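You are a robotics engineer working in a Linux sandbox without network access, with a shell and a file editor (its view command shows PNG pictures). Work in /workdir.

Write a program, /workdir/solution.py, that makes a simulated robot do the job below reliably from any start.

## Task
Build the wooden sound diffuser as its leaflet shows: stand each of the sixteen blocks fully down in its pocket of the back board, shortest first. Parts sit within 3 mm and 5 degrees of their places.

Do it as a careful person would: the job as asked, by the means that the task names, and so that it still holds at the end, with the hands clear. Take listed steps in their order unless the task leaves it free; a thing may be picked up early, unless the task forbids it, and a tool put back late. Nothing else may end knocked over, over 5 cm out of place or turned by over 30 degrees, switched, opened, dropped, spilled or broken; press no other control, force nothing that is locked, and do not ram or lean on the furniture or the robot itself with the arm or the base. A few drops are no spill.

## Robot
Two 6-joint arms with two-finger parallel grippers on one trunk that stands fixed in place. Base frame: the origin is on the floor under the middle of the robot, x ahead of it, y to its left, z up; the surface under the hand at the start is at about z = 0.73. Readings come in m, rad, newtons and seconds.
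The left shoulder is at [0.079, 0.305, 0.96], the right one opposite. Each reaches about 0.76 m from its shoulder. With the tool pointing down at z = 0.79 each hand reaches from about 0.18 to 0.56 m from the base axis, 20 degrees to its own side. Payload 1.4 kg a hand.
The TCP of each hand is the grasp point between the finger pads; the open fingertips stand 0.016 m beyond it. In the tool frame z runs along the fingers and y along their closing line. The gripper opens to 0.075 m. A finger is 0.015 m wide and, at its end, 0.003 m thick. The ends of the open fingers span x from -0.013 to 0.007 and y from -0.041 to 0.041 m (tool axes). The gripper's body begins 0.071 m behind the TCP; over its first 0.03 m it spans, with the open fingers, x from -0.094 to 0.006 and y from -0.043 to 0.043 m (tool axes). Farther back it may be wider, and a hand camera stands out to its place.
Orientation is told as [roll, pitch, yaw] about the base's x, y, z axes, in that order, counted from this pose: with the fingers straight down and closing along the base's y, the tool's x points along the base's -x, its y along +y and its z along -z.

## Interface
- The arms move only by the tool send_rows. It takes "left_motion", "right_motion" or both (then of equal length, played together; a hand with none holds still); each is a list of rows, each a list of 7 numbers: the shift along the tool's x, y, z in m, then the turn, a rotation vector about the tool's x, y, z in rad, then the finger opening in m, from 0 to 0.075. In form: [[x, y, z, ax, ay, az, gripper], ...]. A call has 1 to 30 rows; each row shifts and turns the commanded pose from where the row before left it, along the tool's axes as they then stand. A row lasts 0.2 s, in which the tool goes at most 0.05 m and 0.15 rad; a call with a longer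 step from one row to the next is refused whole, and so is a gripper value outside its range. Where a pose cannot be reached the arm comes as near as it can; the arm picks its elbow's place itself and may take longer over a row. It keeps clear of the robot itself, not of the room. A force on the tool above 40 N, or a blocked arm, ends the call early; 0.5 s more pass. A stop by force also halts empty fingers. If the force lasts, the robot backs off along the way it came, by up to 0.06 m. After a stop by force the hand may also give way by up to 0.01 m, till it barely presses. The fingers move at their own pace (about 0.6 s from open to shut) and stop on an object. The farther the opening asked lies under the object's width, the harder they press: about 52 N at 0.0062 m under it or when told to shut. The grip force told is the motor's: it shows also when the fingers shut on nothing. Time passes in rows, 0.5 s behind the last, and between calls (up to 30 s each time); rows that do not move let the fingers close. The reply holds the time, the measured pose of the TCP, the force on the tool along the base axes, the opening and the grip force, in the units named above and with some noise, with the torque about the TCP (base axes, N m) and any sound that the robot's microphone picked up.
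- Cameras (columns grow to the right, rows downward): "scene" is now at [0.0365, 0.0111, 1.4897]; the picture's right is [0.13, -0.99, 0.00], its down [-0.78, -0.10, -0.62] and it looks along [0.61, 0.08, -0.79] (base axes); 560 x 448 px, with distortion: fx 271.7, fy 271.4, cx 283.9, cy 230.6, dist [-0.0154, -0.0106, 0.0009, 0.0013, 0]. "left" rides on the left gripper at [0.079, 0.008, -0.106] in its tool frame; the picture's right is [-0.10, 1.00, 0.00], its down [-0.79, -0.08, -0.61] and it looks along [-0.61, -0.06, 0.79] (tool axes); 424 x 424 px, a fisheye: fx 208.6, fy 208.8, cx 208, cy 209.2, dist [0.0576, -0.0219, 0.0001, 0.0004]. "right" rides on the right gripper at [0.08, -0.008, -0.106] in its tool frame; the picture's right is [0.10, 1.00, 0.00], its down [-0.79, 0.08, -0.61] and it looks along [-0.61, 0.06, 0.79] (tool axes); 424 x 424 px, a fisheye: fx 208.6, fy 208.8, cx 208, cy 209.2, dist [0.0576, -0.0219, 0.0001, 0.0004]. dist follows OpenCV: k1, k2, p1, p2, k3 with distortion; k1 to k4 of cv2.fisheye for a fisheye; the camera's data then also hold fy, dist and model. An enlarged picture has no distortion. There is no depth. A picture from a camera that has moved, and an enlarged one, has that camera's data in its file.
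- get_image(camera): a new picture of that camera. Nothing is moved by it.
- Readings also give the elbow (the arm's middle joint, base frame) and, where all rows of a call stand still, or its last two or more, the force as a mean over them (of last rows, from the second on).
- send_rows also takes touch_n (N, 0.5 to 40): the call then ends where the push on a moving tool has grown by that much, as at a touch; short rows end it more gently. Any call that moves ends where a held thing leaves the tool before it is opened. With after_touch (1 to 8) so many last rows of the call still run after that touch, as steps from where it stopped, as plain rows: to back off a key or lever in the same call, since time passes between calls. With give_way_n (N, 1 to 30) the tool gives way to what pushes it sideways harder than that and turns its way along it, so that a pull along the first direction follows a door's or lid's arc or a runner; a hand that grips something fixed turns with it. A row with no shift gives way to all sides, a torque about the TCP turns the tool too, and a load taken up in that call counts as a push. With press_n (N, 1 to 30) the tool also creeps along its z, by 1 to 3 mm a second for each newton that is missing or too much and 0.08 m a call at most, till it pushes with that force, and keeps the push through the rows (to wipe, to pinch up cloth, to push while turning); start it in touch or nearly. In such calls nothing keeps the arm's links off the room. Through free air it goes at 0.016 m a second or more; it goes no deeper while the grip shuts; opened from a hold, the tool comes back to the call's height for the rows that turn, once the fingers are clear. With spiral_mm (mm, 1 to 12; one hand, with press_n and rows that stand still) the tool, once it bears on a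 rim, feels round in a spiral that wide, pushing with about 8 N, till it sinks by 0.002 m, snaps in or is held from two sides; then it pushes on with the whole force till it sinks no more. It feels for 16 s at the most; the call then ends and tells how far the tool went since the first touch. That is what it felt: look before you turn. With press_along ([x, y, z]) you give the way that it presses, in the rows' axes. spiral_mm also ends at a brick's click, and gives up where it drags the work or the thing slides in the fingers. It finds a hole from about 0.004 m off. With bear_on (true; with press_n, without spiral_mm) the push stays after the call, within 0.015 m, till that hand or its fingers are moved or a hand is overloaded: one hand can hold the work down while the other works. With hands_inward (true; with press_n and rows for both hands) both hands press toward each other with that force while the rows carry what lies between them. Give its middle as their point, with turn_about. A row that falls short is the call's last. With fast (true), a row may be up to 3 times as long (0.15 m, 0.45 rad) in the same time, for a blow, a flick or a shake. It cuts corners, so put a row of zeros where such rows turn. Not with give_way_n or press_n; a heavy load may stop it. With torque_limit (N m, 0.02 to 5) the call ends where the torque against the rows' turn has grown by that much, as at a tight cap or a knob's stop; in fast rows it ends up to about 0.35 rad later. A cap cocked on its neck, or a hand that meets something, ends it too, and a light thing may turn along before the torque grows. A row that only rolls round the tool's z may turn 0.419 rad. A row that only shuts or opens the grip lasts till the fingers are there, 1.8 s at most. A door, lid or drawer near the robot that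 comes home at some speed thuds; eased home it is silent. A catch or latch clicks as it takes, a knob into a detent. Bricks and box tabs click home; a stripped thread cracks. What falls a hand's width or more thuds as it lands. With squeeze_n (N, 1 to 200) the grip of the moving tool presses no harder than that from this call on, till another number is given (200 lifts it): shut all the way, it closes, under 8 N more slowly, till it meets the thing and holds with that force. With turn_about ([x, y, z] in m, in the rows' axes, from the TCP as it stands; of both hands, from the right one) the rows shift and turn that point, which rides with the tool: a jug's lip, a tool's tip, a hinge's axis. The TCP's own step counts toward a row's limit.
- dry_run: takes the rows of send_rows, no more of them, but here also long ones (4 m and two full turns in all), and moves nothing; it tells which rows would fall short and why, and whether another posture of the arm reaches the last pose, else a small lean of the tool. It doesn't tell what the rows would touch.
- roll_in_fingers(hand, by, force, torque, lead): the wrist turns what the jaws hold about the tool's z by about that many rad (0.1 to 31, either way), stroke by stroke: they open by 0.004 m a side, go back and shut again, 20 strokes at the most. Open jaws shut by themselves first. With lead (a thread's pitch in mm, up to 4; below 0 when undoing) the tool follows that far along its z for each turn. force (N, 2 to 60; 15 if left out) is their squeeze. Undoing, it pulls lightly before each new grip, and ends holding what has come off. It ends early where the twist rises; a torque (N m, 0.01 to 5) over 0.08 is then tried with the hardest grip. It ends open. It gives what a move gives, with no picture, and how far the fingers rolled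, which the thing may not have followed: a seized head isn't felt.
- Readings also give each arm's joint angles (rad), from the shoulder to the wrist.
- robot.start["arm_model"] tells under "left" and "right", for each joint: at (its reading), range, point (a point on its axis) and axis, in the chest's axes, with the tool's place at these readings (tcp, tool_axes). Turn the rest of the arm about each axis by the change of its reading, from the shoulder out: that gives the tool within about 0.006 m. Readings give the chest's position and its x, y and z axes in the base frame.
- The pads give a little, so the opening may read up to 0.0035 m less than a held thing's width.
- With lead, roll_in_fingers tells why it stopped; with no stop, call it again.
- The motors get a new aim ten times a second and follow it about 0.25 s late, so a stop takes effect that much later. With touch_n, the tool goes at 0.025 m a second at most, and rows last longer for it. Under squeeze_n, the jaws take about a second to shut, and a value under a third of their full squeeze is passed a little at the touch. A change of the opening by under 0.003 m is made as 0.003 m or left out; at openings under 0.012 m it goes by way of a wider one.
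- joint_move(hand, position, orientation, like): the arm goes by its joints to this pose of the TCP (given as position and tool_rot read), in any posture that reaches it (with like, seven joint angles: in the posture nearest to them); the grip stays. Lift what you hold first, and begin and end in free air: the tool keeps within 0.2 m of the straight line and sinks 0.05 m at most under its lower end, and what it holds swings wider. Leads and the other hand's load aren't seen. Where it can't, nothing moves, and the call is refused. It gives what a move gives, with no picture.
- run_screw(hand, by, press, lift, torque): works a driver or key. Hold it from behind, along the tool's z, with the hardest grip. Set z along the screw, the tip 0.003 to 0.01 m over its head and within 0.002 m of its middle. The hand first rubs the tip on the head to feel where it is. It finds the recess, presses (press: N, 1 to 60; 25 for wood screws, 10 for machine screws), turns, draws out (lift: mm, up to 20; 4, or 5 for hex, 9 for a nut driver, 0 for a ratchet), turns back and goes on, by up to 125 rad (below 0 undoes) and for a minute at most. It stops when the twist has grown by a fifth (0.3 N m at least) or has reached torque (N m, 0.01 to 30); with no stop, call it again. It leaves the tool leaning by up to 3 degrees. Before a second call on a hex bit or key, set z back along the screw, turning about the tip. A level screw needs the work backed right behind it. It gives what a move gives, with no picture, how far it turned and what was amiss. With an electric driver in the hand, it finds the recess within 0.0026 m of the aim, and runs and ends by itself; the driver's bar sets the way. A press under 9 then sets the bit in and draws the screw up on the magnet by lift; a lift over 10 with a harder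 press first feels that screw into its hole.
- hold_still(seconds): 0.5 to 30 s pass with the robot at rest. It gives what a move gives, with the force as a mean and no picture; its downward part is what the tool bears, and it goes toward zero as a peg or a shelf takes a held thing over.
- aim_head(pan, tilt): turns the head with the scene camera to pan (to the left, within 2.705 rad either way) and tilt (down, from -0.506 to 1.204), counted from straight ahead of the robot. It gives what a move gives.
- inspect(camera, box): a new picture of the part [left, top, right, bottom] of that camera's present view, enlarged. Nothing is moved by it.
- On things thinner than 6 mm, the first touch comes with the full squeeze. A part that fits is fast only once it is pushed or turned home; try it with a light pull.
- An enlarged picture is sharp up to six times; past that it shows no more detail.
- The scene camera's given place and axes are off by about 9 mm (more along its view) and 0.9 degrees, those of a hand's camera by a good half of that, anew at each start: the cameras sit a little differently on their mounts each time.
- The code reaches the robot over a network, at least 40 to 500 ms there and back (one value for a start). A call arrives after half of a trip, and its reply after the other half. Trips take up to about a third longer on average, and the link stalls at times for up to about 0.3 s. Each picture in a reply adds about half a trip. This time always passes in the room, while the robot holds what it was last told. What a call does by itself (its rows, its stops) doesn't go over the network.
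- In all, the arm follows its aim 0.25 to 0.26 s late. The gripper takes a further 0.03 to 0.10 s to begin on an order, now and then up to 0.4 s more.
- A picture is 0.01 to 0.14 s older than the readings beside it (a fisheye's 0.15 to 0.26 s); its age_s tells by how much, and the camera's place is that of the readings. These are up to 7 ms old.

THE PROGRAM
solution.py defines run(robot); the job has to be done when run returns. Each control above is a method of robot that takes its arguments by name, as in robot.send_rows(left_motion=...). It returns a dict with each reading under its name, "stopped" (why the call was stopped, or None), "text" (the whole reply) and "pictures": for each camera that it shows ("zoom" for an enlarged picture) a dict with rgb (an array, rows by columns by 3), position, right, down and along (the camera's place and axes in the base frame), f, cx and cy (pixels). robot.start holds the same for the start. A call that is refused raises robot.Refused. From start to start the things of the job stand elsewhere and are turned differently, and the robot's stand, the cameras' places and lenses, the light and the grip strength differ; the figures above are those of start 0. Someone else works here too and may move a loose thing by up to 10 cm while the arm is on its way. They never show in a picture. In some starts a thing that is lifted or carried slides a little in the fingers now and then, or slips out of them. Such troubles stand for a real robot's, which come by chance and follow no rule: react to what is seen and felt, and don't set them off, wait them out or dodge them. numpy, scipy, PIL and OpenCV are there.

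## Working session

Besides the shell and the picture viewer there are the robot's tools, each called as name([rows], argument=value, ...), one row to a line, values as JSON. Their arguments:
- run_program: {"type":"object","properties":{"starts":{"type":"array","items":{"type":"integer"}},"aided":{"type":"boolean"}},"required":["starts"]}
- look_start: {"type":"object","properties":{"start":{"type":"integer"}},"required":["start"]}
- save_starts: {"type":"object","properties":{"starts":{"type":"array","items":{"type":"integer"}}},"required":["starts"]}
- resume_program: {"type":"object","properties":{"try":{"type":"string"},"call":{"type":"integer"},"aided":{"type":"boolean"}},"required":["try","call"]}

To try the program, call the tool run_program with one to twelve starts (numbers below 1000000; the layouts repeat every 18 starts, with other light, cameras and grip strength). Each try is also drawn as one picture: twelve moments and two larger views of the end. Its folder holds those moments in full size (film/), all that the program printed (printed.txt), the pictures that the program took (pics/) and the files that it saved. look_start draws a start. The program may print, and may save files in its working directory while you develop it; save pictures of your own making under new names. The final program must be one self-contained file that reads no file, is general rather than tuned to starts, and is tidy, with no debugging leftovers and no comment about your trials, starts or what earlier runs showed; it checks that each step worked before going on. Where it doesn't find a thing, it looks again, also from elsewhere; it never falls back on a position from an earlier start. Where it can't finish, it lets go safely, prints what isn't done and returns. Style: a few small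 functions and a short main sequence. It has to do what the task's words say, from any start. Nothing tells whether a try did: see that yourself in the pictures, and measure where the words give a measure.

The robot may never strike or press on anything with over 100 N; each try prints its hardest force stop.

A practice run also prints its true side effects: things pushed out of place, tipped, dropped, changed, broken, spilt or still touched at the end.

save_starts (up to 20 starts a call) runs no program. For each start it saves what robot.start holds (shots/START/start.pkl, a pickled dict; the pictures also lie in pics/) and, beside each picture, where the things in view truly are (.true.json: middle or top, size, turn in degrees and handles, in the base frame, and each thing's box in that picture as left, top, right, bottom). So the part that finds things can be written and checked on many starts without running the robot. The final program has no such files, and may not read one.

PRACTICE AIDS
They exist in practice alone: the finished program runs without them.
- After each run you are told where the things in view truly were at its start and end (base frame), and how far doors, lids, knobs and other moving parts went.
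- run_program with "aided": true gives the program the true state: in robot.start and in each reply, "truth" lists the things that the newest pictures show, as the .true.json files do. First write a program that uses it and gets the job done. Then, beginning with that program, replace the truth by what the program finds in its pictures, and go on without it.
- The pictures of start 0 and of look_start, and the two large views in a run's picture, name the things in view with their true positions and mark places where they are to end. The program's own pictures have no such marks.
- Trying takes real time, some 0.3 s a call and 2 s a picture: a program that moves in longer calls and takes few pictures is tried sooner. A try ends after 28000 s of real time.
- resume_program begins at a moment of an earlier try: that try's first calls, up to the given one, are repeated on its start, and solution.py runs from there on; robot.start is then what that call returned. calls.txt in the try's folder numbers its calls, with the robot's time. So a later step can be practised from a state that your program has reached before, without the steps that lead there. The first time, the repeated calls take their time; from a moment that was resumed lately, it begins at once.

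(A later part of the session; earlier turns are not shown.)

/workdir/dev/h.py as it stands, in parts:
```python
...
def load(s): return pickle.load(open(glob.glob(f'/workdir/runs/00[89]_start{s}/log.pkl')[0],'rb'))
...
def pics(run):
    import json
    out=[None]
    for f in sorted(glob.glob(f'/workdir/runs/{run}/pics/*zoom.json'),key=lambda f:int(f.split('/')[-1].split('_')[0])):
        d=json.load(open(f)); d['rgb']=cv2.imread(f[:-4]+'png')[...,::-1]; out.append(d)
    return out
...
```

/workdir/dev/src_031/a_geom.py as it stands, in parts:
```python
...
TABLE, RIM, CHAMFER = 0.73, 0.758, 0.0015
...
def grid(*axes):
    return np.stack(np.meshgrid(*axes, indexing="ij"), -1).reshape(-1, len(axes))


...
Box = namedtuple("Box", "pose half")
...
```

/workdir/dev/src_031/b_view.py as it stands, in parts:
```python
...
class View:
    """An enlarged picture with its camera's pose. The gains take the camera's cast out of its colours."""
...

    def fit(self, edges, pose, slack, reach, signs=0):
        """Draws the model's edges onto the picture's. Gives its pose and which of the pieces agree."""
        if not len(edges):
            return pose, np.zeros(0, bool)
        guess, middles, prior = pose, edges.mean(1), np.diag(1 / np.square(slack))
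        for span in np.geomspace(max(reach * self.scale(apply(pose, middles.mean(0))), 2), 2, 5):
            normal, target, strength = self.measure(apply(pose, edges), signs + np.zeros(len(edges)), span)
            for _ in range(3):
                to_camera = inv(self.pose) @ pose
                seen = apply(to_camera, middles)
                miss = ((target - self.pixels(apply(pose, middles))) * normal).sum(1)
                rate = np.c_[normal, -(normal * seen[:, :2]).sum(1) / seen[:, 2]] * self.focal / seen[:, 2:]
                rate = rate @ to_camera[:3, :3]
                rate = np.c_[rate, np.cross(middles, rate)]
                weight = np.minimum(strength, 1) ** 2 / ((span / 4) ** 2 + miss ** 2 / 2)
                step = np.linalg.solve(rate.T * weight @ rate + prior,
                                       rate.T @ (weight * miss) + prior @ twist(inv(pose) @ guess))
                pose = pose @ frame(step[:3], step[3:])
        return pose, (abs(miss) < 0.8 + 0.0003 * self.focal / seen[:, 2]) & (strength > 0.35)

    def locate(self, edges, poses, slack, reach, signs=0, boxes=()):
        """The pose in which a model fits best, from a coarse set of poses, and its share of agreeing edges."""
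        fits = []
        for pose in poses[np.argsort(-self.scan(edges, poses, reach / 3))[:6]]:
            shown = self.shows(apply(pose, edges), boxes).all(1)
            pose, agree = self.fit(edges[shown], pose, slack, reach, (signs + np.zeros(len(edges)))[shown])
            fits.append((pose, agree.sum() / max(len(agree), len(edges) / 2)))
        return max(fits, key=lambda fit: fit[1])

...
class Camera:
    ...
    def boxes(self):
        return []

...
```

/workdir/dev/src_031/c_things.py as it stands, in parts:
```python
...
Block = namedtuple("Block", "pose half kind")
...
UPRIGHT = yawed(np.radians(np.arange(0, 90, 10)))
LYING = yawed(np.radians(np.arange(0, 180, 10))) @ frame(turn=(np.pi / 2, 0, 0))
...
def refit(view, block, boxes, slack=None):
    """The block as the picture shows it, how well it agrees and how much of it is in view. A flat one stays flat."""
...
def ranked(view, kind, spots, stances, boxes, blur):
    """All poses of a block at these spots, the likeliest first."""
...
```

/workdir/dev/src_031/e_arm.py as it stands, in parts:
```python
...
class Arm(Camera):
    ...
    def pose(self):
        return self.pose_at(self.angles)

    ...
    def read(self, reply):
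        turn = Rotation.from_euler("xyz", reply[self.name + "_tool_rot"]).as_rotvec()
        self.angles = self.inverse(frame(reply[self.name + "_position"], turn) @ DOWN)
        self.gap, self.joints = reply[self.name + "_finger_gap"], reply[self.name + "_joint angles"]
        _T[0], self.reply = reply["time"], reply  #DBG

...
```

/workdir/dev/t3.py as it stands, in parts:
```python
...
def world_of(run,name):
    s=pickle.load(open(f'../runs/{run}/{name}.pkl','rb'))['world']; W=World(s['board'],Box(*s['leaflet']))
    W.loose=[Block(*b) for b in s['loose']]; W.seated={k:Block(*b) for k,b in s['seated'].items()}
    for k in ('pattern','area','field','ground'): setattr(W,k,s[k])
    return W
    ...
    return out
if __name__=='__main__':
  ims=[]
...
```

```bash
cd /workdir/dev; cat > v2.py <<'E'
from h import *
import h
from t3 import world_of
D=[]
for s in (305,323,341,292,303,288,289,290,294):
    run=f'034_start{s}'; S=pickle.load(open(f'../runs/{run}/st_end.pkl','rb')); P=pics(run); W=world_of(run,'st_end')
    for d in S['views']:
        v=View(P[d['n']],d['gains']); v.pose=d['pose']; b=Block(*d['block'])
        own=[x for x in W.loose if norm((x.pose-b.pose)[:3,3])<1e-6]
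        D.append((s,d,v,b,W.boxes(own[0] if own else None)+[Box(*x) for x in d['hand']]))
def wide(v,b,st,boxes):
    rise=abs(st[0,2,:3])@b.half; s=np.linspace(-.012,.012,9)
    poses=ranked(v,b.kind,grid(s+b.pose[0,3],s+b.pose[1,3],[TABLE+rise]),st,[],.002)
    return max((refit(v,b._replace(pose=p),boxes) for p in poses[:6]),key=score_of)
src=open('../src/b_view.py').read()
if __name__=='__main__':
  for tol in (0,.0009,.0013):
    t=src[src.index('    def fit('):src.index('    def locate(')].replace('0.8 + 0.0003 * self.focal / seen[:, 2]','np.maximum(0.8 + 0.0003 * self.focal / seen[:, 2], %f * self.focal / seen[:, 2])'%tol)
    exec('class X:\n'+t,h.__dict__); View.fit=h.X.fit
    R=np.array([(d['tag']=='true',b.kind,abs(b.pose[2,2])>.9,refit(v,b,boxes).score,wide(v,b,UPRIGHT,boxes).score,wide(v,b,LYING,boxes).score) for s,d,v,b,boxes in D])
    print('tol',tol)
    for name,m in (('pale',(R[:,0]>0)&(R[:,1]==0)),('orange',(R[:,0]>0)&(R[:,1]==1))):
        up=R[m,3:5].max(1); print(name,m.sum(),'lowest up',np.sort(up)[:6].round(2),'up-lying',np.sort(up-R[m,5])[:6].round(2))
    m=R[:,0]==0; print('phantom',m.sum(),'up',np.sort(R[m,4])[-6:].round(2),'lying',np.sort(R[m,5])[-6:].round(2))
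E
python v2.py; grep -h "SECOND\|FOUND" ../runs/034_*/dbg.txt | cut -c1-120
```

```text
tol 0
pale 36 lowest up [0.71 0.71 0.72 0.72 0.72 0.74] up-lying [0.   0.03 0.03 0.13 0.15 0.15]
orange 36 lowest up [0.79 0.82 0.85 0.85 0.85 0.85] up-lying [0.16 0.22 0.23 0.23 0.25 0.26]
phantom 73 up [0.59 0.62 0.62 0.64 0.64 0.67] lying [0.61 0.62 0.62 0.64 0.68 0.71]
tol 0.0009
pale 36 lowest up [0.71 0.71 0.72 0.72 0.74 0.74] up-lying [0.   0.03 0.08 0.13 0.15 0.15]
orange 36 lowest up [0.79 0.82 0.85 0.85 0.85 0.86] up-lying [0.16 0.22 0.23 0.23 0.23 0.23]
phantom 73 up [0.59 0.62 0.62 0.64 0.64 0.67] lying [0.62 0.62 0.64 0.64 0.68 0.71]
tol 0.0013
pale 36 lowest up [0.71 0.74 0.77 0.79 0.82 0.82] up-lying [-0.03  0.06  0.1   0.1   0.13  0.15]
orange 36 lowest up [0.82 0.86 0.86 0.87 0.87 0.87] up-lying [0.13 0.16 0.2  0.21 0.21 0.21]
phantom 73 up [0.67 0.69 0.69 0.71 0.74 0.74] lying [0.72 0.74 0.77 0.77 0.77 0.82]
50 p17 SECOND [ 0.18 -0.38  0.76] [-0.  0.  1.] 0.82 -> 0.86 0.56 moved 1 True
50 p17 FOUND orange [ 0.18 -0.38  0.76] [0. 0. 1.]
73 p24 SECOND [ 0.18 -0.24  0.76] [-0. -0.  1.] 0.91 -> 0.86 0.56 moved 2 True
73 p24 FOUND orange [ 0.18 -0.24  0.75] [-0. -0.  1.]
65 p25 SECOND [ 0.19 -0.25  0.76] [-0.  0.  1.] 0.79 -> 0.80 0.84 moved 3 True
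65 p25 FOUND orange [ 0.19 -0.26  0.76] [-0.  0.  1.]
52 p16 SECOND [0.2  0.2  0.74] [0. 0. 1.] 0.85 -> 0.85 1.00 moved 2 True
52 p16 FOUND pale [0.2  0.2  0.74] [0. 0. 1.]
50 p16 SECOND [0.2  0.22 0.75] [-0.  1. -0.] 0.82 -> 0.72 1.00 moved 5 True
50 p16 FOUND pale [0.19 0.22 0.75] [-0.  1. -0.]
48 p16 SECOND [0.2  0.2  0.75] [-0.  1.  0.] 0.82 -> 0.74 1.00 moved 5 True
48 p16 FOUND pale [0.19 0.2  0.75] [-0.  1. -0.]
```

```bash
cd /workdir; wc -l src/*; cat src/g_look.py
```

```text
  116 src/a_geom.py
  172 src/b_view.py
  215 src/c_things.py
  171 src/d_world.py
  218 src/e_arm.py
  221 src/f_plan.py
  228 src/g_look.py
  222 src/h_act.py
   54 src/z_main.py
 1617 total


# ---------------------------------------------------------------- getting about

CLEARANCE, CRUISE = 0.015, 0.85


def travel(arm, world, goal):
    """Crosses to a pose or above it. A held block stays low, so that it can't fall far, and climbs where it must."""
    if arm.adrift:
        arm.reset()
    heights, points = world.terrain()[-1], hand_points(max(arm.gap, arm.opening))
    if arm.held:
        points = np.r_[points, apply(arm.held.pose, BLOCK_SHELL * arm.held.half)]

    def lack(angles, heights):
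        out, up = body_shortfall(arm, angles)
        up = np.maximum(shortfall(apply(arm.pose_at(angles), points), heights), up - 0.008) + CLEARANCE
        return np.c_[out, 0 * out, up]

    line = np.linspace(arm.angles, arm.reach(goal), 41)
    poses, floor = arm.pose_at(line), heights if arm.held else np.maximum(heights, CRUISE - CLEARANCE)
    way = np.r_[0, np.cumsum(norm(np.diff(apply(poses, points), axis=0), axis=2).max(1))]
    bulge, path = np.zeros((len(line), 3)), line
    for _ in range(8):
        needed = lack(path, floor)
        if needed.max() < 0.002:
            break
        bulge = (bulge + np.maximum(needed, 0) - abs(way - way[:, None])[..., None]).max(1)
        path = arm.reach(frame(bulge) @ poses)
    if lack(path, heights).max() > CLEARANCE / 2:
        raise Mishap("there is no free way for the hand")
    dbg("travel", arm.name, "lifts", bulge[::10, 2] * 1e3, "OUT %.0f" % (1e3 * bulge[:, 0].max()) * bool(bulge[:, 0].any()), "tries", _, "lack %.1f" % (1e3 * lack(path, heights)[:, 2].max()))  #DBG
    if bulge[0].max() > 0.002:
        arm.slide(arm.pose_at(path[0]), 0.06, 0)
    arm.follow(path[1:], 0.1 if arm.held else 0.2)


def park(arms, world):
    for arm in arms:
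        if norm((arm.pose - arm.home)[:3, 3]) > 0.08:
            travel(arm, world, arm.home)
            arm.reset()


# ---------------------------------------------------------------- looking

WIDE_LOOK, BOARD_LOOK = ((0.03, -0.04, 0.02), 150), ((0, 0, 0.03), 55)
CLOSE_LOOKS = (((0.03, 0.12, 0.015), 105), ((0.03, -0.17, 0.015), 105))
SWEEPS = (((0.3, 0.16, 0.94), -70, 0), ((0.26, 0.3, 0.94), -30, 0), ((0.45, 0.14, 0.94), -20, 15),
          ((0.45, 0.3, 0.94), 0, 15), ((0.36, 0.32, 0.96), 50, 5))


def look(arm, world, target, size, spread=0.015, needed=True):
    """A picture from the hand, set right by what is known to be in it. The arm learns from it where it is."""
    view = arm.picture(target, size)
    before, view.score = arm.pose, 0  #DBG
    known = view.register(*world.landmarks(view, arm.boxes()), target, spread)
    dbg("look", arm.name, "score %.2f" % view.score, "fix", deg(twist(inv(before) @ view.pose @ inv(arm.mount))).round(1))  #DBG
    show(view, world, arm)  #DBG
    if known:
        arm.learn(view.pose @ inv(arm.mount))
    elif needed:
        raise Mishap("the hand's camera does not show what was expected")
    return view


def locate_board(head):
    """Finds the board, whose front edge faces the robot, and sets the head's pose and colours right by it."""
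    head.gains = 1
    board = find_board(head.picture((0.43, -0.03, RIM), 130), (0.42, -0.02), 0.2, np.radians(np.arange(-44, 45, 4)))
    if board is not None:
        view = head.picture(board[:3, 3], 55)
        board = find_board(view, board[:2, 3], 0.01, [twist(board)[5]])
    if board is None:
        raise Mishap("the board is not to be seen")
    head.gains, eye = balance(view, board), head.eye[:3, 3]
    level = frame(eye + (board[:3, 3] - eye) * (RIM - eye[2]) / (board[2, 3] - eye[2])) @ yawed(twist(board)[5])
    dbg("board", deg(twist(board)), deg(twist(level)), head.gains)  #DBG
    head.eye = level @ inv(board) @ head.eye
    back = inv(find_plate(head.picture((PLATE_EDGE, 0, PLATE_TOP), 130)))
    dbg("plate", deg(twist(back)), deg(twist(back @ level)))  #DBG
    head.eye = back @ head.eye
    return back @ level


def discover(head):
    """Finds the board, the leaflet and its pattern, and the blocks that the head can see."""
    board = locate_board(head)
    view = head.picture(board[:3, 3] + (0.3, 0, 0.1), 90)
    leaflet = find_leaflet(view, board)
    if leaflet is None:
        raise Mishap("the leaflet is not to be seen")
    world = World(board, leaflet)
    for offset, size in (*CLOSE_LOOKS, WIDE_LOOK):
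        wide = head.picture(world.point(offset), size)
        for kind, count in world.lacking().items():
            world.loose += [fit.block for fit in search_flat(wide, kind, UPRIGHT, world.area, world.boxes())[:count]]
    world.pattern = read_map(view, leaflet, world.blocks())
    spots = np.array([board[:2, 3]] + [block.pose[:2, 3] for block in world.loose])
    world.field, world.area = hull(spots), np.c_[spots.min(0) - 0.12, spots.max(0) + 0.12]
    dbg("discovered", len(world.loose), world.pattern)  #DBG
    show(wide, world)  #DBG
    return world


def calibrate(arm, world):
    """Finds from a look at the board where the fingers are in the hand's camera and where the hand truly is."""
    for yaw, lean, rise in ((40, 15, 0.17), (25, 20, 0.19), (55, 10, 0.18)):
        travel(arm, world, pointing(world.point((0.02, 0, rise)), -yaw * arm.side, lean))
        view = arm.picture(apply(arm.pose, np.array((0, 0, 0.06))), 125)
        lines, shifts = pieces(FINGER_LINES + (0, arm.gap / 2, 0), 4), np.arange(-0.02, 0.021, 0.002)
        fingers, score = view.locate(np.r_[lines, lines * (1, -1, 1)], arm.pose @ frame(grid(shifts, shifts, shifts)),
                                     np.repeat((0.006, 0.001), 3), 0.003)
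        board = find_board(view, world.board[:2, 3], 0.06, np.linspace(-0.1, 0.1, 5) + twist(world.board)[5])
        dbg("calibrate", arm.name, score, deg(twist(inv(arm.pose) @ fingers)), board is not None and deg(twist(inv(world.board) @ board)))  #DBG
        if score > 0.7 and board is not None:
            arm.mount, arm.gains = inv(fingers) @ view.pose, arm.gains * balance(view, board)
            arm.learn(world.board @ inv(board) @ fingers)
            look(arm, world, world.point(0), 125)
            if not world.pattern:
                view = look(arm, world, world.point((0.2, -0.1, 0.02)), 120, needed=False)
                world.pattern = read_map(view, world.leaflet, world.blocks() + arm.boxes())
            return park([arm], world)
    raise Mishap(f"the {arm.name} hand's camera does not find the board")


def look_down(arms, world, spot, yaw=-20):
    """Brings the nearer hand above a spot. Gives that arm and its picture."""
    arm = arms[int(spot[1] < world.board[1, 3])]
    park([other for other in arms if other is not arm], world)
    lean = np.interp(spot[0], (0.45, 0.62), (10, 45))
    aim = pointing((max(spot[0], 0.25) + 0.045, spot[1], RIM), yaw * arm.side, lean)
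    travel(arm, world, aim @ frame((0, 0, -0.14)))
    return arm, look(arm, world, spot, 110, needed=False)


def vantages(head, arms, world, kind):
    """Ever more pictures in which a missing block might show, each with its camera and the area to be searched."""
    yield head, world.wide, world.area
    for spot in world.suspects(world.wide, kind, world.area, []):
        yield *look_down(arms, world, spot), spot[:2, None] + (-0.04, 0.04)
    for ((x, y, z), yaw, lean), arm in itertools.product(SWEEPS, arms):
        park([other for other in arms if other is not arm], world)
        travel(arm, world, pointing((x, y * arm.side + world.board[1, 3], z), yaw * arm.side, lean))
        yield arm, look(arm, world, apply(arm.pose, np.array((-0.05, 0, 0.17))), 165, needed=False), world.area


def sightings(world, kind, camera, view, area):
    """What a picture shows of a missing block, flat on the table or in any pose, the best fit first."""
    boxes = world.boxes() + camera.boxes()
    fits = [fit for stances in (UPRIGHT, LYING) for fit in search_flat(view, kind, stances, area, boxes)]
    for spot in world.suspects(view, kind, area, camera.boxes()):
        if not any(world.believes(fit) and fit.score > SURE for fit in fits):
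            fits += sorted(search_tumbled(camera.close_up(spot), kind, spot, boxes, world.relief()), key=score_of)[-2:]
    dbg("  fits", camera.name, sorted([(round(float(f.score), 2), bool(world.believes(f))) for f in fits])[-6:])  #DBG
    return sorted(filter(world.believes, fits), key=score_of, reverse=True)


def second_look(arms, world, block):
    """A find as a hand's camera shows it from another side, where a chance likeness falls apart."""
    arm, _ = look_down(arms, world, block.pose[:3, 3], 25)
    return world.refind(arm.close_up(block.pose[:3, 3]), block, arm.boxes())


def seek(head, arms, world, kind):
    """Looks for a missing block from one place after another. Tells if it has found it."""
    for camera, view, area in vantages(head, arms, world, kind):
        for fit in sightings(world, kind, camera, view, area)[:2]:
            if camera is not head or fit.score < SURE:
                first = fit  #DBG
                fit = second_look(arms, world, fit.block)
                dbg("SECOND", first.block.pose[:3, 3], first.block.pose[2, :3], "%.2f -> %.2f %.2f" % (first.score, *fit[1:3]), "moved %.0f" % (1e3 * apart(first.block, fit.block)), world.believes(fit))  #DBG
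            if world.believes(fit):
                world.admit(fit.block)
                return True
    return False


def review(head, arms, world):
    """Checks the seated blocks. A hand's camera decides on those that are unconfirmed or that the head's doubts."""
    view = head.picture(world.point(BOARD_LOOK[0]), BOARD_LOOK[1])
    for pocket, block in list(world.seated.items()):
        if pocket not in world.trusted or world.verdict(view, pocket, []) < 0 and world.changed(block):
            arm, close = look_down(arms, world, block.pose[:3, 3])
            if world.verdict(close, pocket, arm.boxes()) < 0:
                del world.seated[pocket]
            dbg("DOUBTED", pocket, pocket in world.seated, _LAST["review"][-2:])  #DBG
    world.trusted = set(world.seated)
    park(arms, world)


def map_clutter(arms, world):
    """Maps the things that stand beside the kit, from rows of three pictures that each hand takes on its side."""
    kit = hull([block.pose[:2, 3] for block in world.loose] + [world.board[:2, 3], (0.1, -0.3), (0.1, 0.3)])
    beside, heights = cv2.dilate(kit, disc(0.035 / CELL)) == 0, world.bare
    for arm in arms:
        for x, z, lean in ((0.33, 1.06, 15), (0.46, 1.02, 20)):
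            views = []
            for y in (0.47, 0.35, 0.41):
                travel(arm, world, pointing((x, y * arm.side, z), 0, lean))
                views.append(look(arm, world, np.array((x + 0.03, (y - 0.04) * arm.side, TABLE)), 150, needed=False))
            heights = np.maximum(heights, stereo_heights(*views, world.boxes() + arm.boxes()) * beside)
        park(arms, world)
    world.ground, world.mapped = heights, True
    cv2.imwrite("map%03d.png" % _N[0], np.uint8(np.clip((world.relief() - TABLE) * 1000, 0, 255)))  #DBG


def survey(head, arms, world):
    """Brings what is known up to date, and seeks the blocks that are not where they were."""
    world.compare(head.picture(world.point(WIDE_LOOK[0]), WIDE_LOOK[1]))
    for block in world.follow(world.wide, world.loose, [], 0.004):
        if world.changed(block) and world.follow(head.close_up(block.pose[:3, 3]), [block], []):
            world.lose(block)
    review(head, arms, world)
    dbg("review", [item for item in _LAST.pop("review", []) if int(item.split(":")[0]) in world.seated])  #DBG
    if world.lacking() != world.sought:
        for kind in world.lacking():
            while kind in world.lacking() and seek(head, arms, world, kind):
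                park(arms, world)
        park(arms, world)
        world.sought = world.lacking()
    if not world.lacking():
        world.before, world.earlier, world.counted = world.wide, world.blocks(), True
    if not world.mapped:
        map_clutter(arms, world)
    dbg("survey", len(world.seated), len(world.loose), world.lacking(), audit(world))  #DBG
    n = _N[0]; _N[0] = world.wide.n; show(world.wide, world); _N[0] = n  #DBG
```

```bash
cd /workdir; cat src/d_world.py
```

```text
# ---------------------------------------------------------------- what is known of the table

MARGINS = np.array((0.002, 0.004, 0.006, 0.008, 0.012, 0.016))
FITTINGS = [Box(frame((x, y, TABLE - RIM)), np.array((0.022, 0.022, 0.01)))
            for x, y in grid((-0.113, 0.095), (-0.095, 0.095))]
FITTINGS.append(Box(frame((-0.112, 0, TABLE - RIM)), np.array((0.01, BOARD_HALF, 0.016))))
SEATED_SLACK = (0.001, 0.001, 0.002, 0.01, 0.01, 0.02)


def hull(spots):
    """A map of the cells that lie between these spots."""
    return cv2.fillConvexPoly(np.zeros(MAP_SHAPE, np.uint8), cv2.convexHull(np.c_[cell_of(np.array(spots))[::-1]]), 1)


def stereo_heights(left, right, middle, boxes):
    """A height map of all but these boxes, from the depths at which three pictures taken side by side agree."""
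    eye, steps = middle.pose[:3, 3], np.arange(200) * CELL
    spots = (grid(steps - 0.03, steps - 0.2, [TABLE]) + eye * (1, 1, 0)).reshape(200, 200, 3)
    tone, shares, costs = middle.sample(middle.tone, middle.pixels(spots)), 1 / np.linspace(0.3, 1.7, 81), []
    for share in shares:
        misses = (view.sample(view.tone, view.pixels(eye + share * (spots - eye))) - tone for view in (left, right))
        cost = sum(np.minimum(norm(miss - 0.7 * cv2.blur(miss, (25, 25)), axis=2), 2.5) for miss in misses)
        costs.append(cv2.GaussianBlur(cost, (0, 0), 1.5))
    costs = np.array(costs)
    points = eye + shares[costs.argmin(0), None] * (spots - eye)
    standing = costs[shares > 0.97].min(0) - costs.min(0) > 0.5
    points = points[standing & middle.shows(spots, grown(boxes, 0.008)) & left.shows(points) & right.shows(points)]
    heights = np.full(MAP_SHAPE, TABLE, np.float32)
    np.maximum.at(heights, cell_of(points), points[:, 2] + 0.005)  # glass reaches higher than it shows
    return cv2.medianBlur(heights, 5)


class World:
    """The board, the leaflet and the blocks, in a frame in which the board lies level."""

    def __init__(self, board, leaflet):
        self.board, self.leaflet = board, leaflet
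        self.slab = Box(board @ frame((0, 0, -0.0145)), np.array((BOARD_HALF, BOARD_HALF, 0.014)))
        self.loose, self.lost, self.seated, self.trusted, self.pattern = [], [], {}, set(), None
        self.area = board[:2, 3, None] + (-0.4, 0.4)  # where blocks are sought
        self.field, self.sought = None, None  # where blocks may be set down; what was last sought in vain
        self.before, self.earlier = None, []  # the head's last picture with all blocks accounted for, and these
        self.wide, self.change = None, None  # the head's newest picture, and where it differs from that one
        self.counted = False  # whether all blocks were accounted for once
        self.bare = stamp(np.full(MAP_SHAPE, TABLE, np.float32),
                          [self.slab, leaflet] + [Box(board @ box.pose, box.half) for box in FITTINGS])
        floors = apply(board, POCKETS[:, None] + grid(*[np.linspace(-0.02, 0.02, 31)] * 2, [0]))
        self.bare[cell_of(floors)] = RIM - POCKET_DEPTH
        self.ground, self.mapped = self.bare, False  # the same with other people's things; whether that is up to date

    def blocks(self, but=None):
        return [block for block in [*self.seated.values(), *self.loose] if block is not but]

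    def boxes(self, but=None):
        return [self.slab, self.leaflet, ROBOT_PLATE] + self.blocks(but)

    def point(self, offset):
        return self.board[:3, 3] + offset

    def forget(self, block):
        self.loose = [other for other in self.loose if other is not block]

    def lose(self, block):
        dbg("LOST", NAMES[block.kind], block.pose[:3, 3])  #DBG
        self.forget(block)
        self.lost.append(block)

    def mistrust(self):
        """Has the blocks that are due sought anew, whether the picture has changed or not."""
        for block in [block for block in self.loose if block.kind == self.due()]:
            self.lose(block)
        self.counted, self.sought = False, None

    def compare(self, wide):
        self.before = self.before or wide
        self.wide, self.change = wide, wide.change(self.before)

    def changed(self, block):
        """Whether the head's picture has changed at a block's place, or can't tell."""
        skin = apply(block.pose, BLOCK_SKIN * block.half)
        skin = skin[self.wide.shows(skin, self.boxes(block)[1:])]
        return len(skin) < 20 or self.wide.sample(self.change, self.wide.pixels(skin)).mean() > 0.2

    def believes(self, sighting):
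        """A find counts where such a block stood or the picture has changed, unless three there have proved false."""
        def count_near(blocks):
            return sum(b.kind == block.kind and norm((b.pose - block.pose)[:3, 3]) < 0.02 for b in blocks)

        block = sighting.block
        return (convincing(sighting, self.blocks(), 0.004) and count_near(self.lost) < 3
                and (count_near(self.earlier) or self.changed(block) or is_flat(block) and not self.counted))

    def lacking(self):
        """How many blocks of each kind are not accounted for."""
        return {kind: count for kind in (3, 2, 1, 0) if (count := 4 - sum(b.kind == kind for b in self.blocks())) > 0}

    def vacant(self, kind):
        return [pocket for pocket in range(16) if self.pattern[pocket] == kind and pocket not in self.seated]

    def due(self):
        return min(kind for kind in range(4) if self.vacant(kind))

    def seat(self, pocket):
        """The block that belongs in a pocket, as it stands there."""
        kind = self.pattern[pocket]
        return make_block(kind, self.board @ frame(POCKETS[pocket] + (0, 0, HEIGHTS[kind] / 2 - POCKET_DEPTH)))

    def relief(self, but=None):
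        return stamp(self.ground.copy(), self.blocks(but))

    def terrain(self, but=None):
        """Height maps of all that stands on the table, widened by each of the margins."""
        relief = self.relief(but)
        return np.array([cv2.dilate(relief, disc(margin / CELL + 0.5)) for margin in MARGINS])

    def landmarks(self, view, hiding):
        """The known edges that should be in view, and their signs."""
        rims = apply(self.board, RIM_EDGES)
        shown = view.shows(rims, self.boxes()[1:] + hiding).all(1)
        edges = np.concatenate([rims[shown]] + [apply(block.pose, outline(view, block, self.boxes(block) + hiding))
                                                for block in self.blocks()])
        return edges, np.r_[RIM_SIGNS[shown], np.zeros(len(edges) - shown.sum())]

    def refind(self, view, block, hiding):
        """A loose block as a picture shows it."""
        boxes = self.boxes(block) + hiding
        again = refit(view, block, boxes)
        if again.score < LIKELY and (wider := refit_widely(view, block, boxes)).score > LIKELY:
            again = wider
        return again if is_flat(block) else settle(view, again.block, boxes, self.relief(block))

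    def follow(self, view, blocks, hiding, within=0):
        """Fits those of these blocks anew that are in view and off by so much. Gives the ones that seem to be gone."""
        gone = []
        for block in [block for block in blocks if len(outline(view, block, self.boxes(block) + hiding)) >= 18]:
            again = self.refind(view, block, hiding)
            if again.shown > 0.55 and again.score < DOUBTFUL:
                dbg("doubt", NAMES[block.kind], block.pose[:3, 3], "%.2f %.2f" % again[1:3])  #DBG
                gone.append(block)
            elif again.shown > 0.55 and apart(again.block, block) > within:
                self.forget(block)
                self.loose.append(again.block)
        return gone

    def verdict(self, view, pocket, hiding):
        """1 if the picture shows the right block fully down in a pocket, -1 if it shows that it isn't, else 0."""
        seat = self.seated[pocket]
        seen = refit(view, seat, self.boxes(seat) + hiding, SEATED_SLACK)
        tops = [apply(block.pose, block.half * (0, 0, 1)) for block in (seat, seen.block)]
        shift = norm(view.pixels(tops[0]) - view.pixels(tops[1])) / view.scale(tops[0])
        _LAST.setdefault("review", []).append("%d:%.2f/%.2f/%.1f" % (pocket, seen.edges, seen.shown, shift * 1e3))  #DBG
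        least, most = (0.4, 0.0045) if pocket in self.trusted else (0.55, 0.003)
        if seen.shown < 0.4:
            return 0
        return 1 if seen.edges > 0.65 and shift < 0.0025 else -1 if seen.edges < least or shift > most else 0

    def suspects(self, view, kind, area, hiding):
        weight = self.change if view is self.wide else 1
        return suspects(view, kind, area, self.boxes()[1:] + hiding, self.relief(), weight)

    def admit(self, block):
        """Takes in a block that was found, as loose unless it stands in a pocket of its kind."""
        dbg("FOUND", NAMES[block.kind], block.pose[:3, 3], block.pose[2, :3])  #DBG
        for pocket in self.vacant(block.kind):
            if norm((block.pose - self.seat(pocket).pose)[:3, 3]) < 0.004 and abs(block.pose[2, 2]) > 0.999:
                self.seated[pocket] = self.seat(pocket)
                return
        self.loose.append(block)
        self.mapped = False
```

```bash
cd /workdir; cat src/h_act.py src/z_main.py
```

```text
# ---------------------------------------------------------------- taking and placing

SLIPS = grid(np.arange(-12, 13), [0], np.arange(-9, 22), [0], np.arange(-240, 241, 30), [0]) / 1000
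CAUGHT = 0.0065  # a foot that has sunk so far is past the chamfers
NUDGES = 0.0018 * np.array([(0, 0, 0), (0, 0, 0), (0, 0, 0), (1, 0, 0), (-1, 0, 0), (0, 1, 0), (0, -1, 0)])


def offset(pose, goal):
    """How far a pose is from a goal in x, y and yaw, and the point at which that holds."""
    return np.r_[(goal - pose)[:2, 3], twist(goal @ inv(pose))[5]], pose[:3, 3]


def follow_block(arm, world, block, size):
    """Looks at a loose block from above and gives it as it stands now."""
    view = look(arm, world, block.pose[:3, 3], size, needed=False)
    if any(other is block for other in world.follow(view, world.loose, arm.boxes())):
        world.lose(block)
    for other in world.loose:
        if other.kind == block.kind and norm((other.pose - block.pose)[:3, 3]) < 0.02:
            return other
    raise Mishap("the block is no longer where it was")


def approach(arm, world, move):
    """Brings the hand above the block. Gives the move again, changed if the closer look calls for it."""
    for _ in range(3):
        travel(arm, world, backed(move.block.pose @ move.grasp, 0.05))
        block = follow_block(arm, world, move.block, 120)
        if effort(arm, (block.pose @ move.grasp)[None], world.terrain(block), move.width)[0] < move.cost + 3:
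            return move._replace(block=block)
        move = moves([arm], world, block, [move.goal], move.width)[0]._replace(pocket=move.pocket)
        dbg("REPLANNED", move.cost)  #DBG
        if move.arm is None:
            break
    raise Mishap("there is no room for the hand")


def measure_held(arm, world, doubt, lead=0.25):
    """Finds in the hand's picture how the block sits between the fingers. It has slid if that fits better by a lead."""
    if not arm.holds():
        raise Mishap("the block is not between the fingers")
    view = arm.picture(apply(arm.pose, np.array((0, 0, 0.02))), 78)
    block = arm.held._replace(pose=arm.pose @ arm.held.pose)
    edges = apply(arm.held.pose, outline(view, block, world.boxes() + arm.boxes(False)))
    if len(edges) < 8:
        return
    slack = np.array((doubt, 0.0001, doubt, 0.001, 3 * doubt, 0.002))
    kept = view.locate(edges, arm.pose[None], slack, 4 * doubt)
    slips = arm.pose @ frame(SLIPS[:, :3], SLIPS[:, 3:])
    slid = view.locate(edges, slips, slack + (0.001, 0, 0.001, 0, 0.01, 0), 0.001)
    pose = slid[0] if slid[1] > kept[1] + lead else kept[0]
    dbg("held kept %.2f" % kept[1], deg(twist(inv(arm.pose) @ kept[0]))[::2].round(1), "slid %.2f" % slid[1], deg(twist(inv(arm.pose) @ slid[0]))[::2].round(1), "SLID" * int(pose is slid[0]))  #DBG
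    show(view, world, arm, [apply(pose, edges)])  #DBG
    arm.held = arm.held._replace(pose=inv(arm.pose) @ pose @ arm.held.pose)


def pick(arm, world, move):
    """Takes a block by its top and lifts it a little."""
    goal = move.block.pose @ move.grasp
    margin = max(room(goal[None], world.terrain(move.block), move.width, FINGERS)[0], MARGINS[0])
    arm.opening = min(move.width + 2 * margin + 0.002, 0.075)
    arm.slide(backed(goal, 0.035), 0.05)
    block = follow_block(arm, world, move.block, 100)
    goal = block.pose @ move.grasp
    arm.trim(lambda: offset(arm.pose, backed(goal, (arm.pose - goal)[2, 3])), 0.0004 + margin / 8)
    arm.slide(goal, 0.03)
    dbg("margin", margin, "at grasp", deg(twist(inv(goal) @ arm.pose)).round(1))  #DBG
    miss = twist(inv(arm.pose) @ goal)
    if miss[2] > 0.008 or norm(miss[:3]) > 0.014:
        arm.slide(backed(arm.pose, 0.04), 0.04)
        raise Mishap("the fingers do not get down beside the block")
    arm.grip(0.0)
    world.forget(block)
    miss = twist(inv(arm.pose) @ goal) * (1, 0, 1, 0, 1, 0)
    arm.held = block._replace(pose=frame(miss[:3], miss[3:]) @ inv(move.grasp))
    dbg("gap %.1f" % (1e3 * arm.gap))  #DBG
    if not arm.holds():
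        world.lose(block)
        raise Mishap("the fingers do not hold the block")
    arm.slide(backed(arm.pose, 0.03), 0.04)
    measure_held(arm, world, 0.0007 if is_flat(block) and move.width == WIDTH else 0.002)


def let_go(arm, world):
    """Opens the fingers as far as there is room and draws them off upward."""
    width = max(round(arm.gap, 3), WIDTH)
    margin = np.clip(room(arm.pose[None], world.terrain(), width, FINGERS)[0], 0.003, 0.008)
    arm.held = None
    arm.grip(min(width + 2 * margin, 0.075))
    arm.slide(backed(arm.pose, 0.04), 0.03)


def land(arm, world, foot, mouth):
    """Lines the block's foot up with a pocket's mouth and lowers it by the shoulder alone. Tells if it is on it."""
    def swing(rise):
        point = (arm.pose @ foot)[:3, 3]
        return SHOULDER * (rise + mouth[2, 3] - point[2]) / arm.rates(point)[2, 1]

    height = (arm.pose @ foot - mouth)[2, 3]
    if height > 0.035:
        arm.slide(raised(mouth @ inv(foot), height - 0.008), 0.02)
    arm.slide(arm.pose_at(arm.angles_for(mouth @ inv(foot)) + swing(0.006) - swing(0)), 0.03)
    if (arm.pose @ foot - mouth)[2, 3] > 0.015:
        dbg("HIGH", deg(twist(inv(mouth) @ arm.pose @ foot)))  #DBG
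        return False
    look(arm, world, mouth[:3, 3], 100, 0.006, needed=False)
    arm.trim(lambda: offset(arm.pose_at(arm.angles + swing(-0.0007)) @ foot, mouth), 0.0004)
    hover = deg(twist(inv(mouth) @ arm.pose @ foot))  #DBG
    zs = []  #DBG
    for _ in range(3):
        if (arm.pose @ foot - mouth)[2, 3] > -0.001:
            arm.send([arm.aims + share * swing(-0.005) for share in (0.3, 0.5, 0.7, 0.9, 1, 1)])
            zs.append(round(1e3 * float((arm.pose @ foot - mouth)[2, 3]), 1))  #DBG
    dbg("hover", hover.round(1), "landed", deg(twist(inv(mouth) @ arm.pose @ foot))[:3].round(1), zs)  #DBG
    return norm((arm.pose @ foot - mouth)[:2, 3]) < 0.0025 and (arm.pose @ foot - mouth)[2, 3] < 0.006


def push(arm, foot, mouth):
    """Presses the block down, and again as long as that takes it deeper. Gives how far its foot is in."""
    sunk = 0.002
    for _ in range(3):
        with contextlib.suppress(Mishap):
            arm.drive(arm.reach(raised(arm.pose, np.linspace(-0.002, -0.018, 6))), 2)
        dbg("force", arm.reply[arm.name + "_force"], "j2 %.2f" % arm.angles[2])  #DBG
        before, sunk = sunk, (mouth - arm.pose @ foot)[2, 3]
        dbg("PUSHED" if sunk > CAUGHT else "RIM", deg(twist(inv(mouth) @ arm.pose @ foot)).round(1))  #DBG
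        if norm((mouth - arm.pose @ foot)[:2, 3]) > 0.008:
            raise Mishap("the block turns between the fingers")
        if sunk > POCKET_DEPTH - 0.001 or sunk < before + 0.003:
            break
    return sunk


def insert(arm, world, goal):
    """Brings the held block down into its pocket. Where it meets the rim, that tells its true depth in the hand."""
    to_foot = inv(goal) @ frame(goal[:3, 3] - (0, 0, HEIGHTS[arm.held.kind] / 2))
    mouth, on_rim = raised(goal @ to_foot, POCKET_DEPTH), None

    def depth(tool):
        return (mouth - tool @ arm.held.pose @ to_foot)[2, 3]

    travel(arm, world, raised(goal @ inv(arm.held.pose), POCKET_DEPTH + 0.022))
    for nudge in NUDGES:
        look(arm, world, mouth[:3, 3], 110)
        if on_rim is None:
            measure_held(arm, world, 0.0004)
        else:
            measure_held(arm, world, 0.0007, 0.07)
            ray = (arm.held.pose @ to_foot - arm.mount)[:3, 3]
            shift = 0.6 * np.clip(0.0015 - depth(on_rim), -0.003, 0.003) * ray / norm(ray)
            dbg("contact depth %.1f" % (1e3 * depth(on_rim)))  #DBG
            arm.held = arm.held._replace(pose=frame(shift) @ arm.held.pose)
        if land(arm, world, arm.held.pose @ to_foot, mouth @ frame(nudge)):
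            if push(arm, arm.held.pose @ to_foot, mouth) > CAUGHT:
                measure_held(arm, world, 0.0007, 0.35)
                dbg("in", deg(twist(inv(mouth) @ arm.pose @ arm.held.pose @ to_foot)).round(1))  #DBG
                if depth(arm.pose) > CAUGHT - 0.001:
                    return
            on_rim = arm.pose
        arm.slide(raised(arm.pose, max(depth(arm.pose) + 0.022, 0.01)), 0.03)
    raise Mishap("the block does not go into its pocket")


def confirm(arm, world, pocket):
    """Looks at a block that was just let go. Unless it is seen to be down, the next review looks at it again."""
    seat = world.seated[pocket] = world.seat(pocket)
    verdict = world.verdict(look(arm, world, seat.pose[:3, 3], 110, 0.006, needed=False), pocket, arm.boxes())
    dbg("confirm", verdict, _LAST.pop("review"))  #DBG
    if verdict > 0:
        world.trusted.add(pocket)


def set_down(arm, world, goal):
    """Stands or lays the held block on the table."""
    travel(arm, world, raised(goal @ inv(arm.held.pose), 0.02))
    look(arm, world, goal[:3, 3], 130, needed=False)
    measure_held(arm, world, 0.0004)
    for rise, speed in ((0.012, 0.04), (-0.011, 0.02)):
        arm.slide(raised(goal @ inv(arm.held.pose), rise), speed)
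    block = arm.held._replace(pose=arm.pose @ arm.held.pose)
    dbg("set down", deg(twist(inv(goal) @ block.pose)).round(1))  #DBG
    if abs((block.pose - goal)[2, 3]) > 0.007:
        rule_out(world.field, goal, 0.03)
        arm.slide(raised(arm.pose, 0.03), 0.04)
        raise Mishap("the block does not come to rest on the table")
    let_go(arm, world)
    world.loose.append(on_table(block))


def carry_out(world, move):
    """Takes a block and puts it into its pocket or onto the table. A grip that went wrong is avoided afterward."""
    arm = move.arm
    dbg("MOVE", NAMES[move.block.kind], arm.name, move.pocket, "%.1f" % move.cost, move.block.pose[:3, 3], "lean %.0f" % np.degrees(np.arcsin(-(move.goal @ move.grasp)[2, 0])), "DIAG" * (move.width > WIDTH), move.goal[:2, 3])  #DBG
    try:
        move = approach(arm, world, move)
        pick(arm, world, move)
        arm.drop = _RNG.random() < SPILL  #DBG
        if move.pocket is None:
            return set_down(arm, world, move.goal)
        insert(arm, world, move.goal)
    except Mishap:
        arm.failures.append((move.goal if arm.holds() else move.block.pose) @ move.grasp)
        raise
    let_go(arm, world)
    confirm(arm, world, move.pocket)


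def clear(arms, world):
    """Sets down what a hand still holds, opens the fingers and takes both hands out of the way."""
    for arm in arms:
        if arm.holds():
            move = nearest_rest(arm, world)
            try:
                set_down(arm, world, move.goal)
            except Mishap:
                arm.failures.append(move.goal @ move.grasp)
                raise
        elif arm.held or arm.opening < WIDTH:
            let_go(arm, world)
    park(arms, world)


# ---------------------------------------------------------------- the job

def prepare(head, arms):
    """Takes stock of the table and calibrates the hands. Where that fails, it looks again from another angle."""
    for arm in arms:
        arm.follow(arm.reach(arm.home)[None], 0.15)
    for pan, tilt in ((0, 1.0), (-0.15, 0.85), (0.15, 1.15)):
        world = None
        try:
            head.aim(pan, tilt)
            world = discover(head)
            for arm in arms:
                calibrate(arm, world)
            if world.pattern:
                return world
            print("The leaflet can't be read.")
        except Mishap as mishap:
            print(f"Looking again: {mishap}.")
            if world:
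                park(arms, world)


def build(robot, head, arms, world):
    """Moves one block after another, with a new look at the table before each."""
    asides = idle = 0
    for rounds_left in range(70, 0, -1):
        try:
            clear(arms, world)
            survey(head, arms, world)
            if len(world.seated) == 16 or idle > 2 or rounds_left < 4:
                return
            move = next_move(arms, world, asides < 5)
            idle = 0 if move else idle + 1
            if move:
                asides = asides + 1 if move.pocket is None else 0
                carry_out(world, move)
            else:
                world.mistrust()
        except (Mishap, robot.Refused) as mishap:
            print(f"Trying anew: {mishap}.")
            dbg("MISHAP", mishap)  #DBG
            state("m%d" % _N[0], world, arms)  #DBG


def run(robot):
    head, arms = Head(robot), [Arm(robot, name) for name in ("left", "right")]
    world = prepare(head, arms)
    if not world:
        return print("Not done: the kit was not made out, so no block was moved.")
    build(robot, head, arms, world)
    empty = [f"{NAMES[kind]} {len(world.vacant(kind))}" for kind in range(4) if world.vacant(kind)]
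    print("Not done: pockets still empty: " + ", ".join(empty) if empty else "All sixteen blocks are in their pockets.")
```

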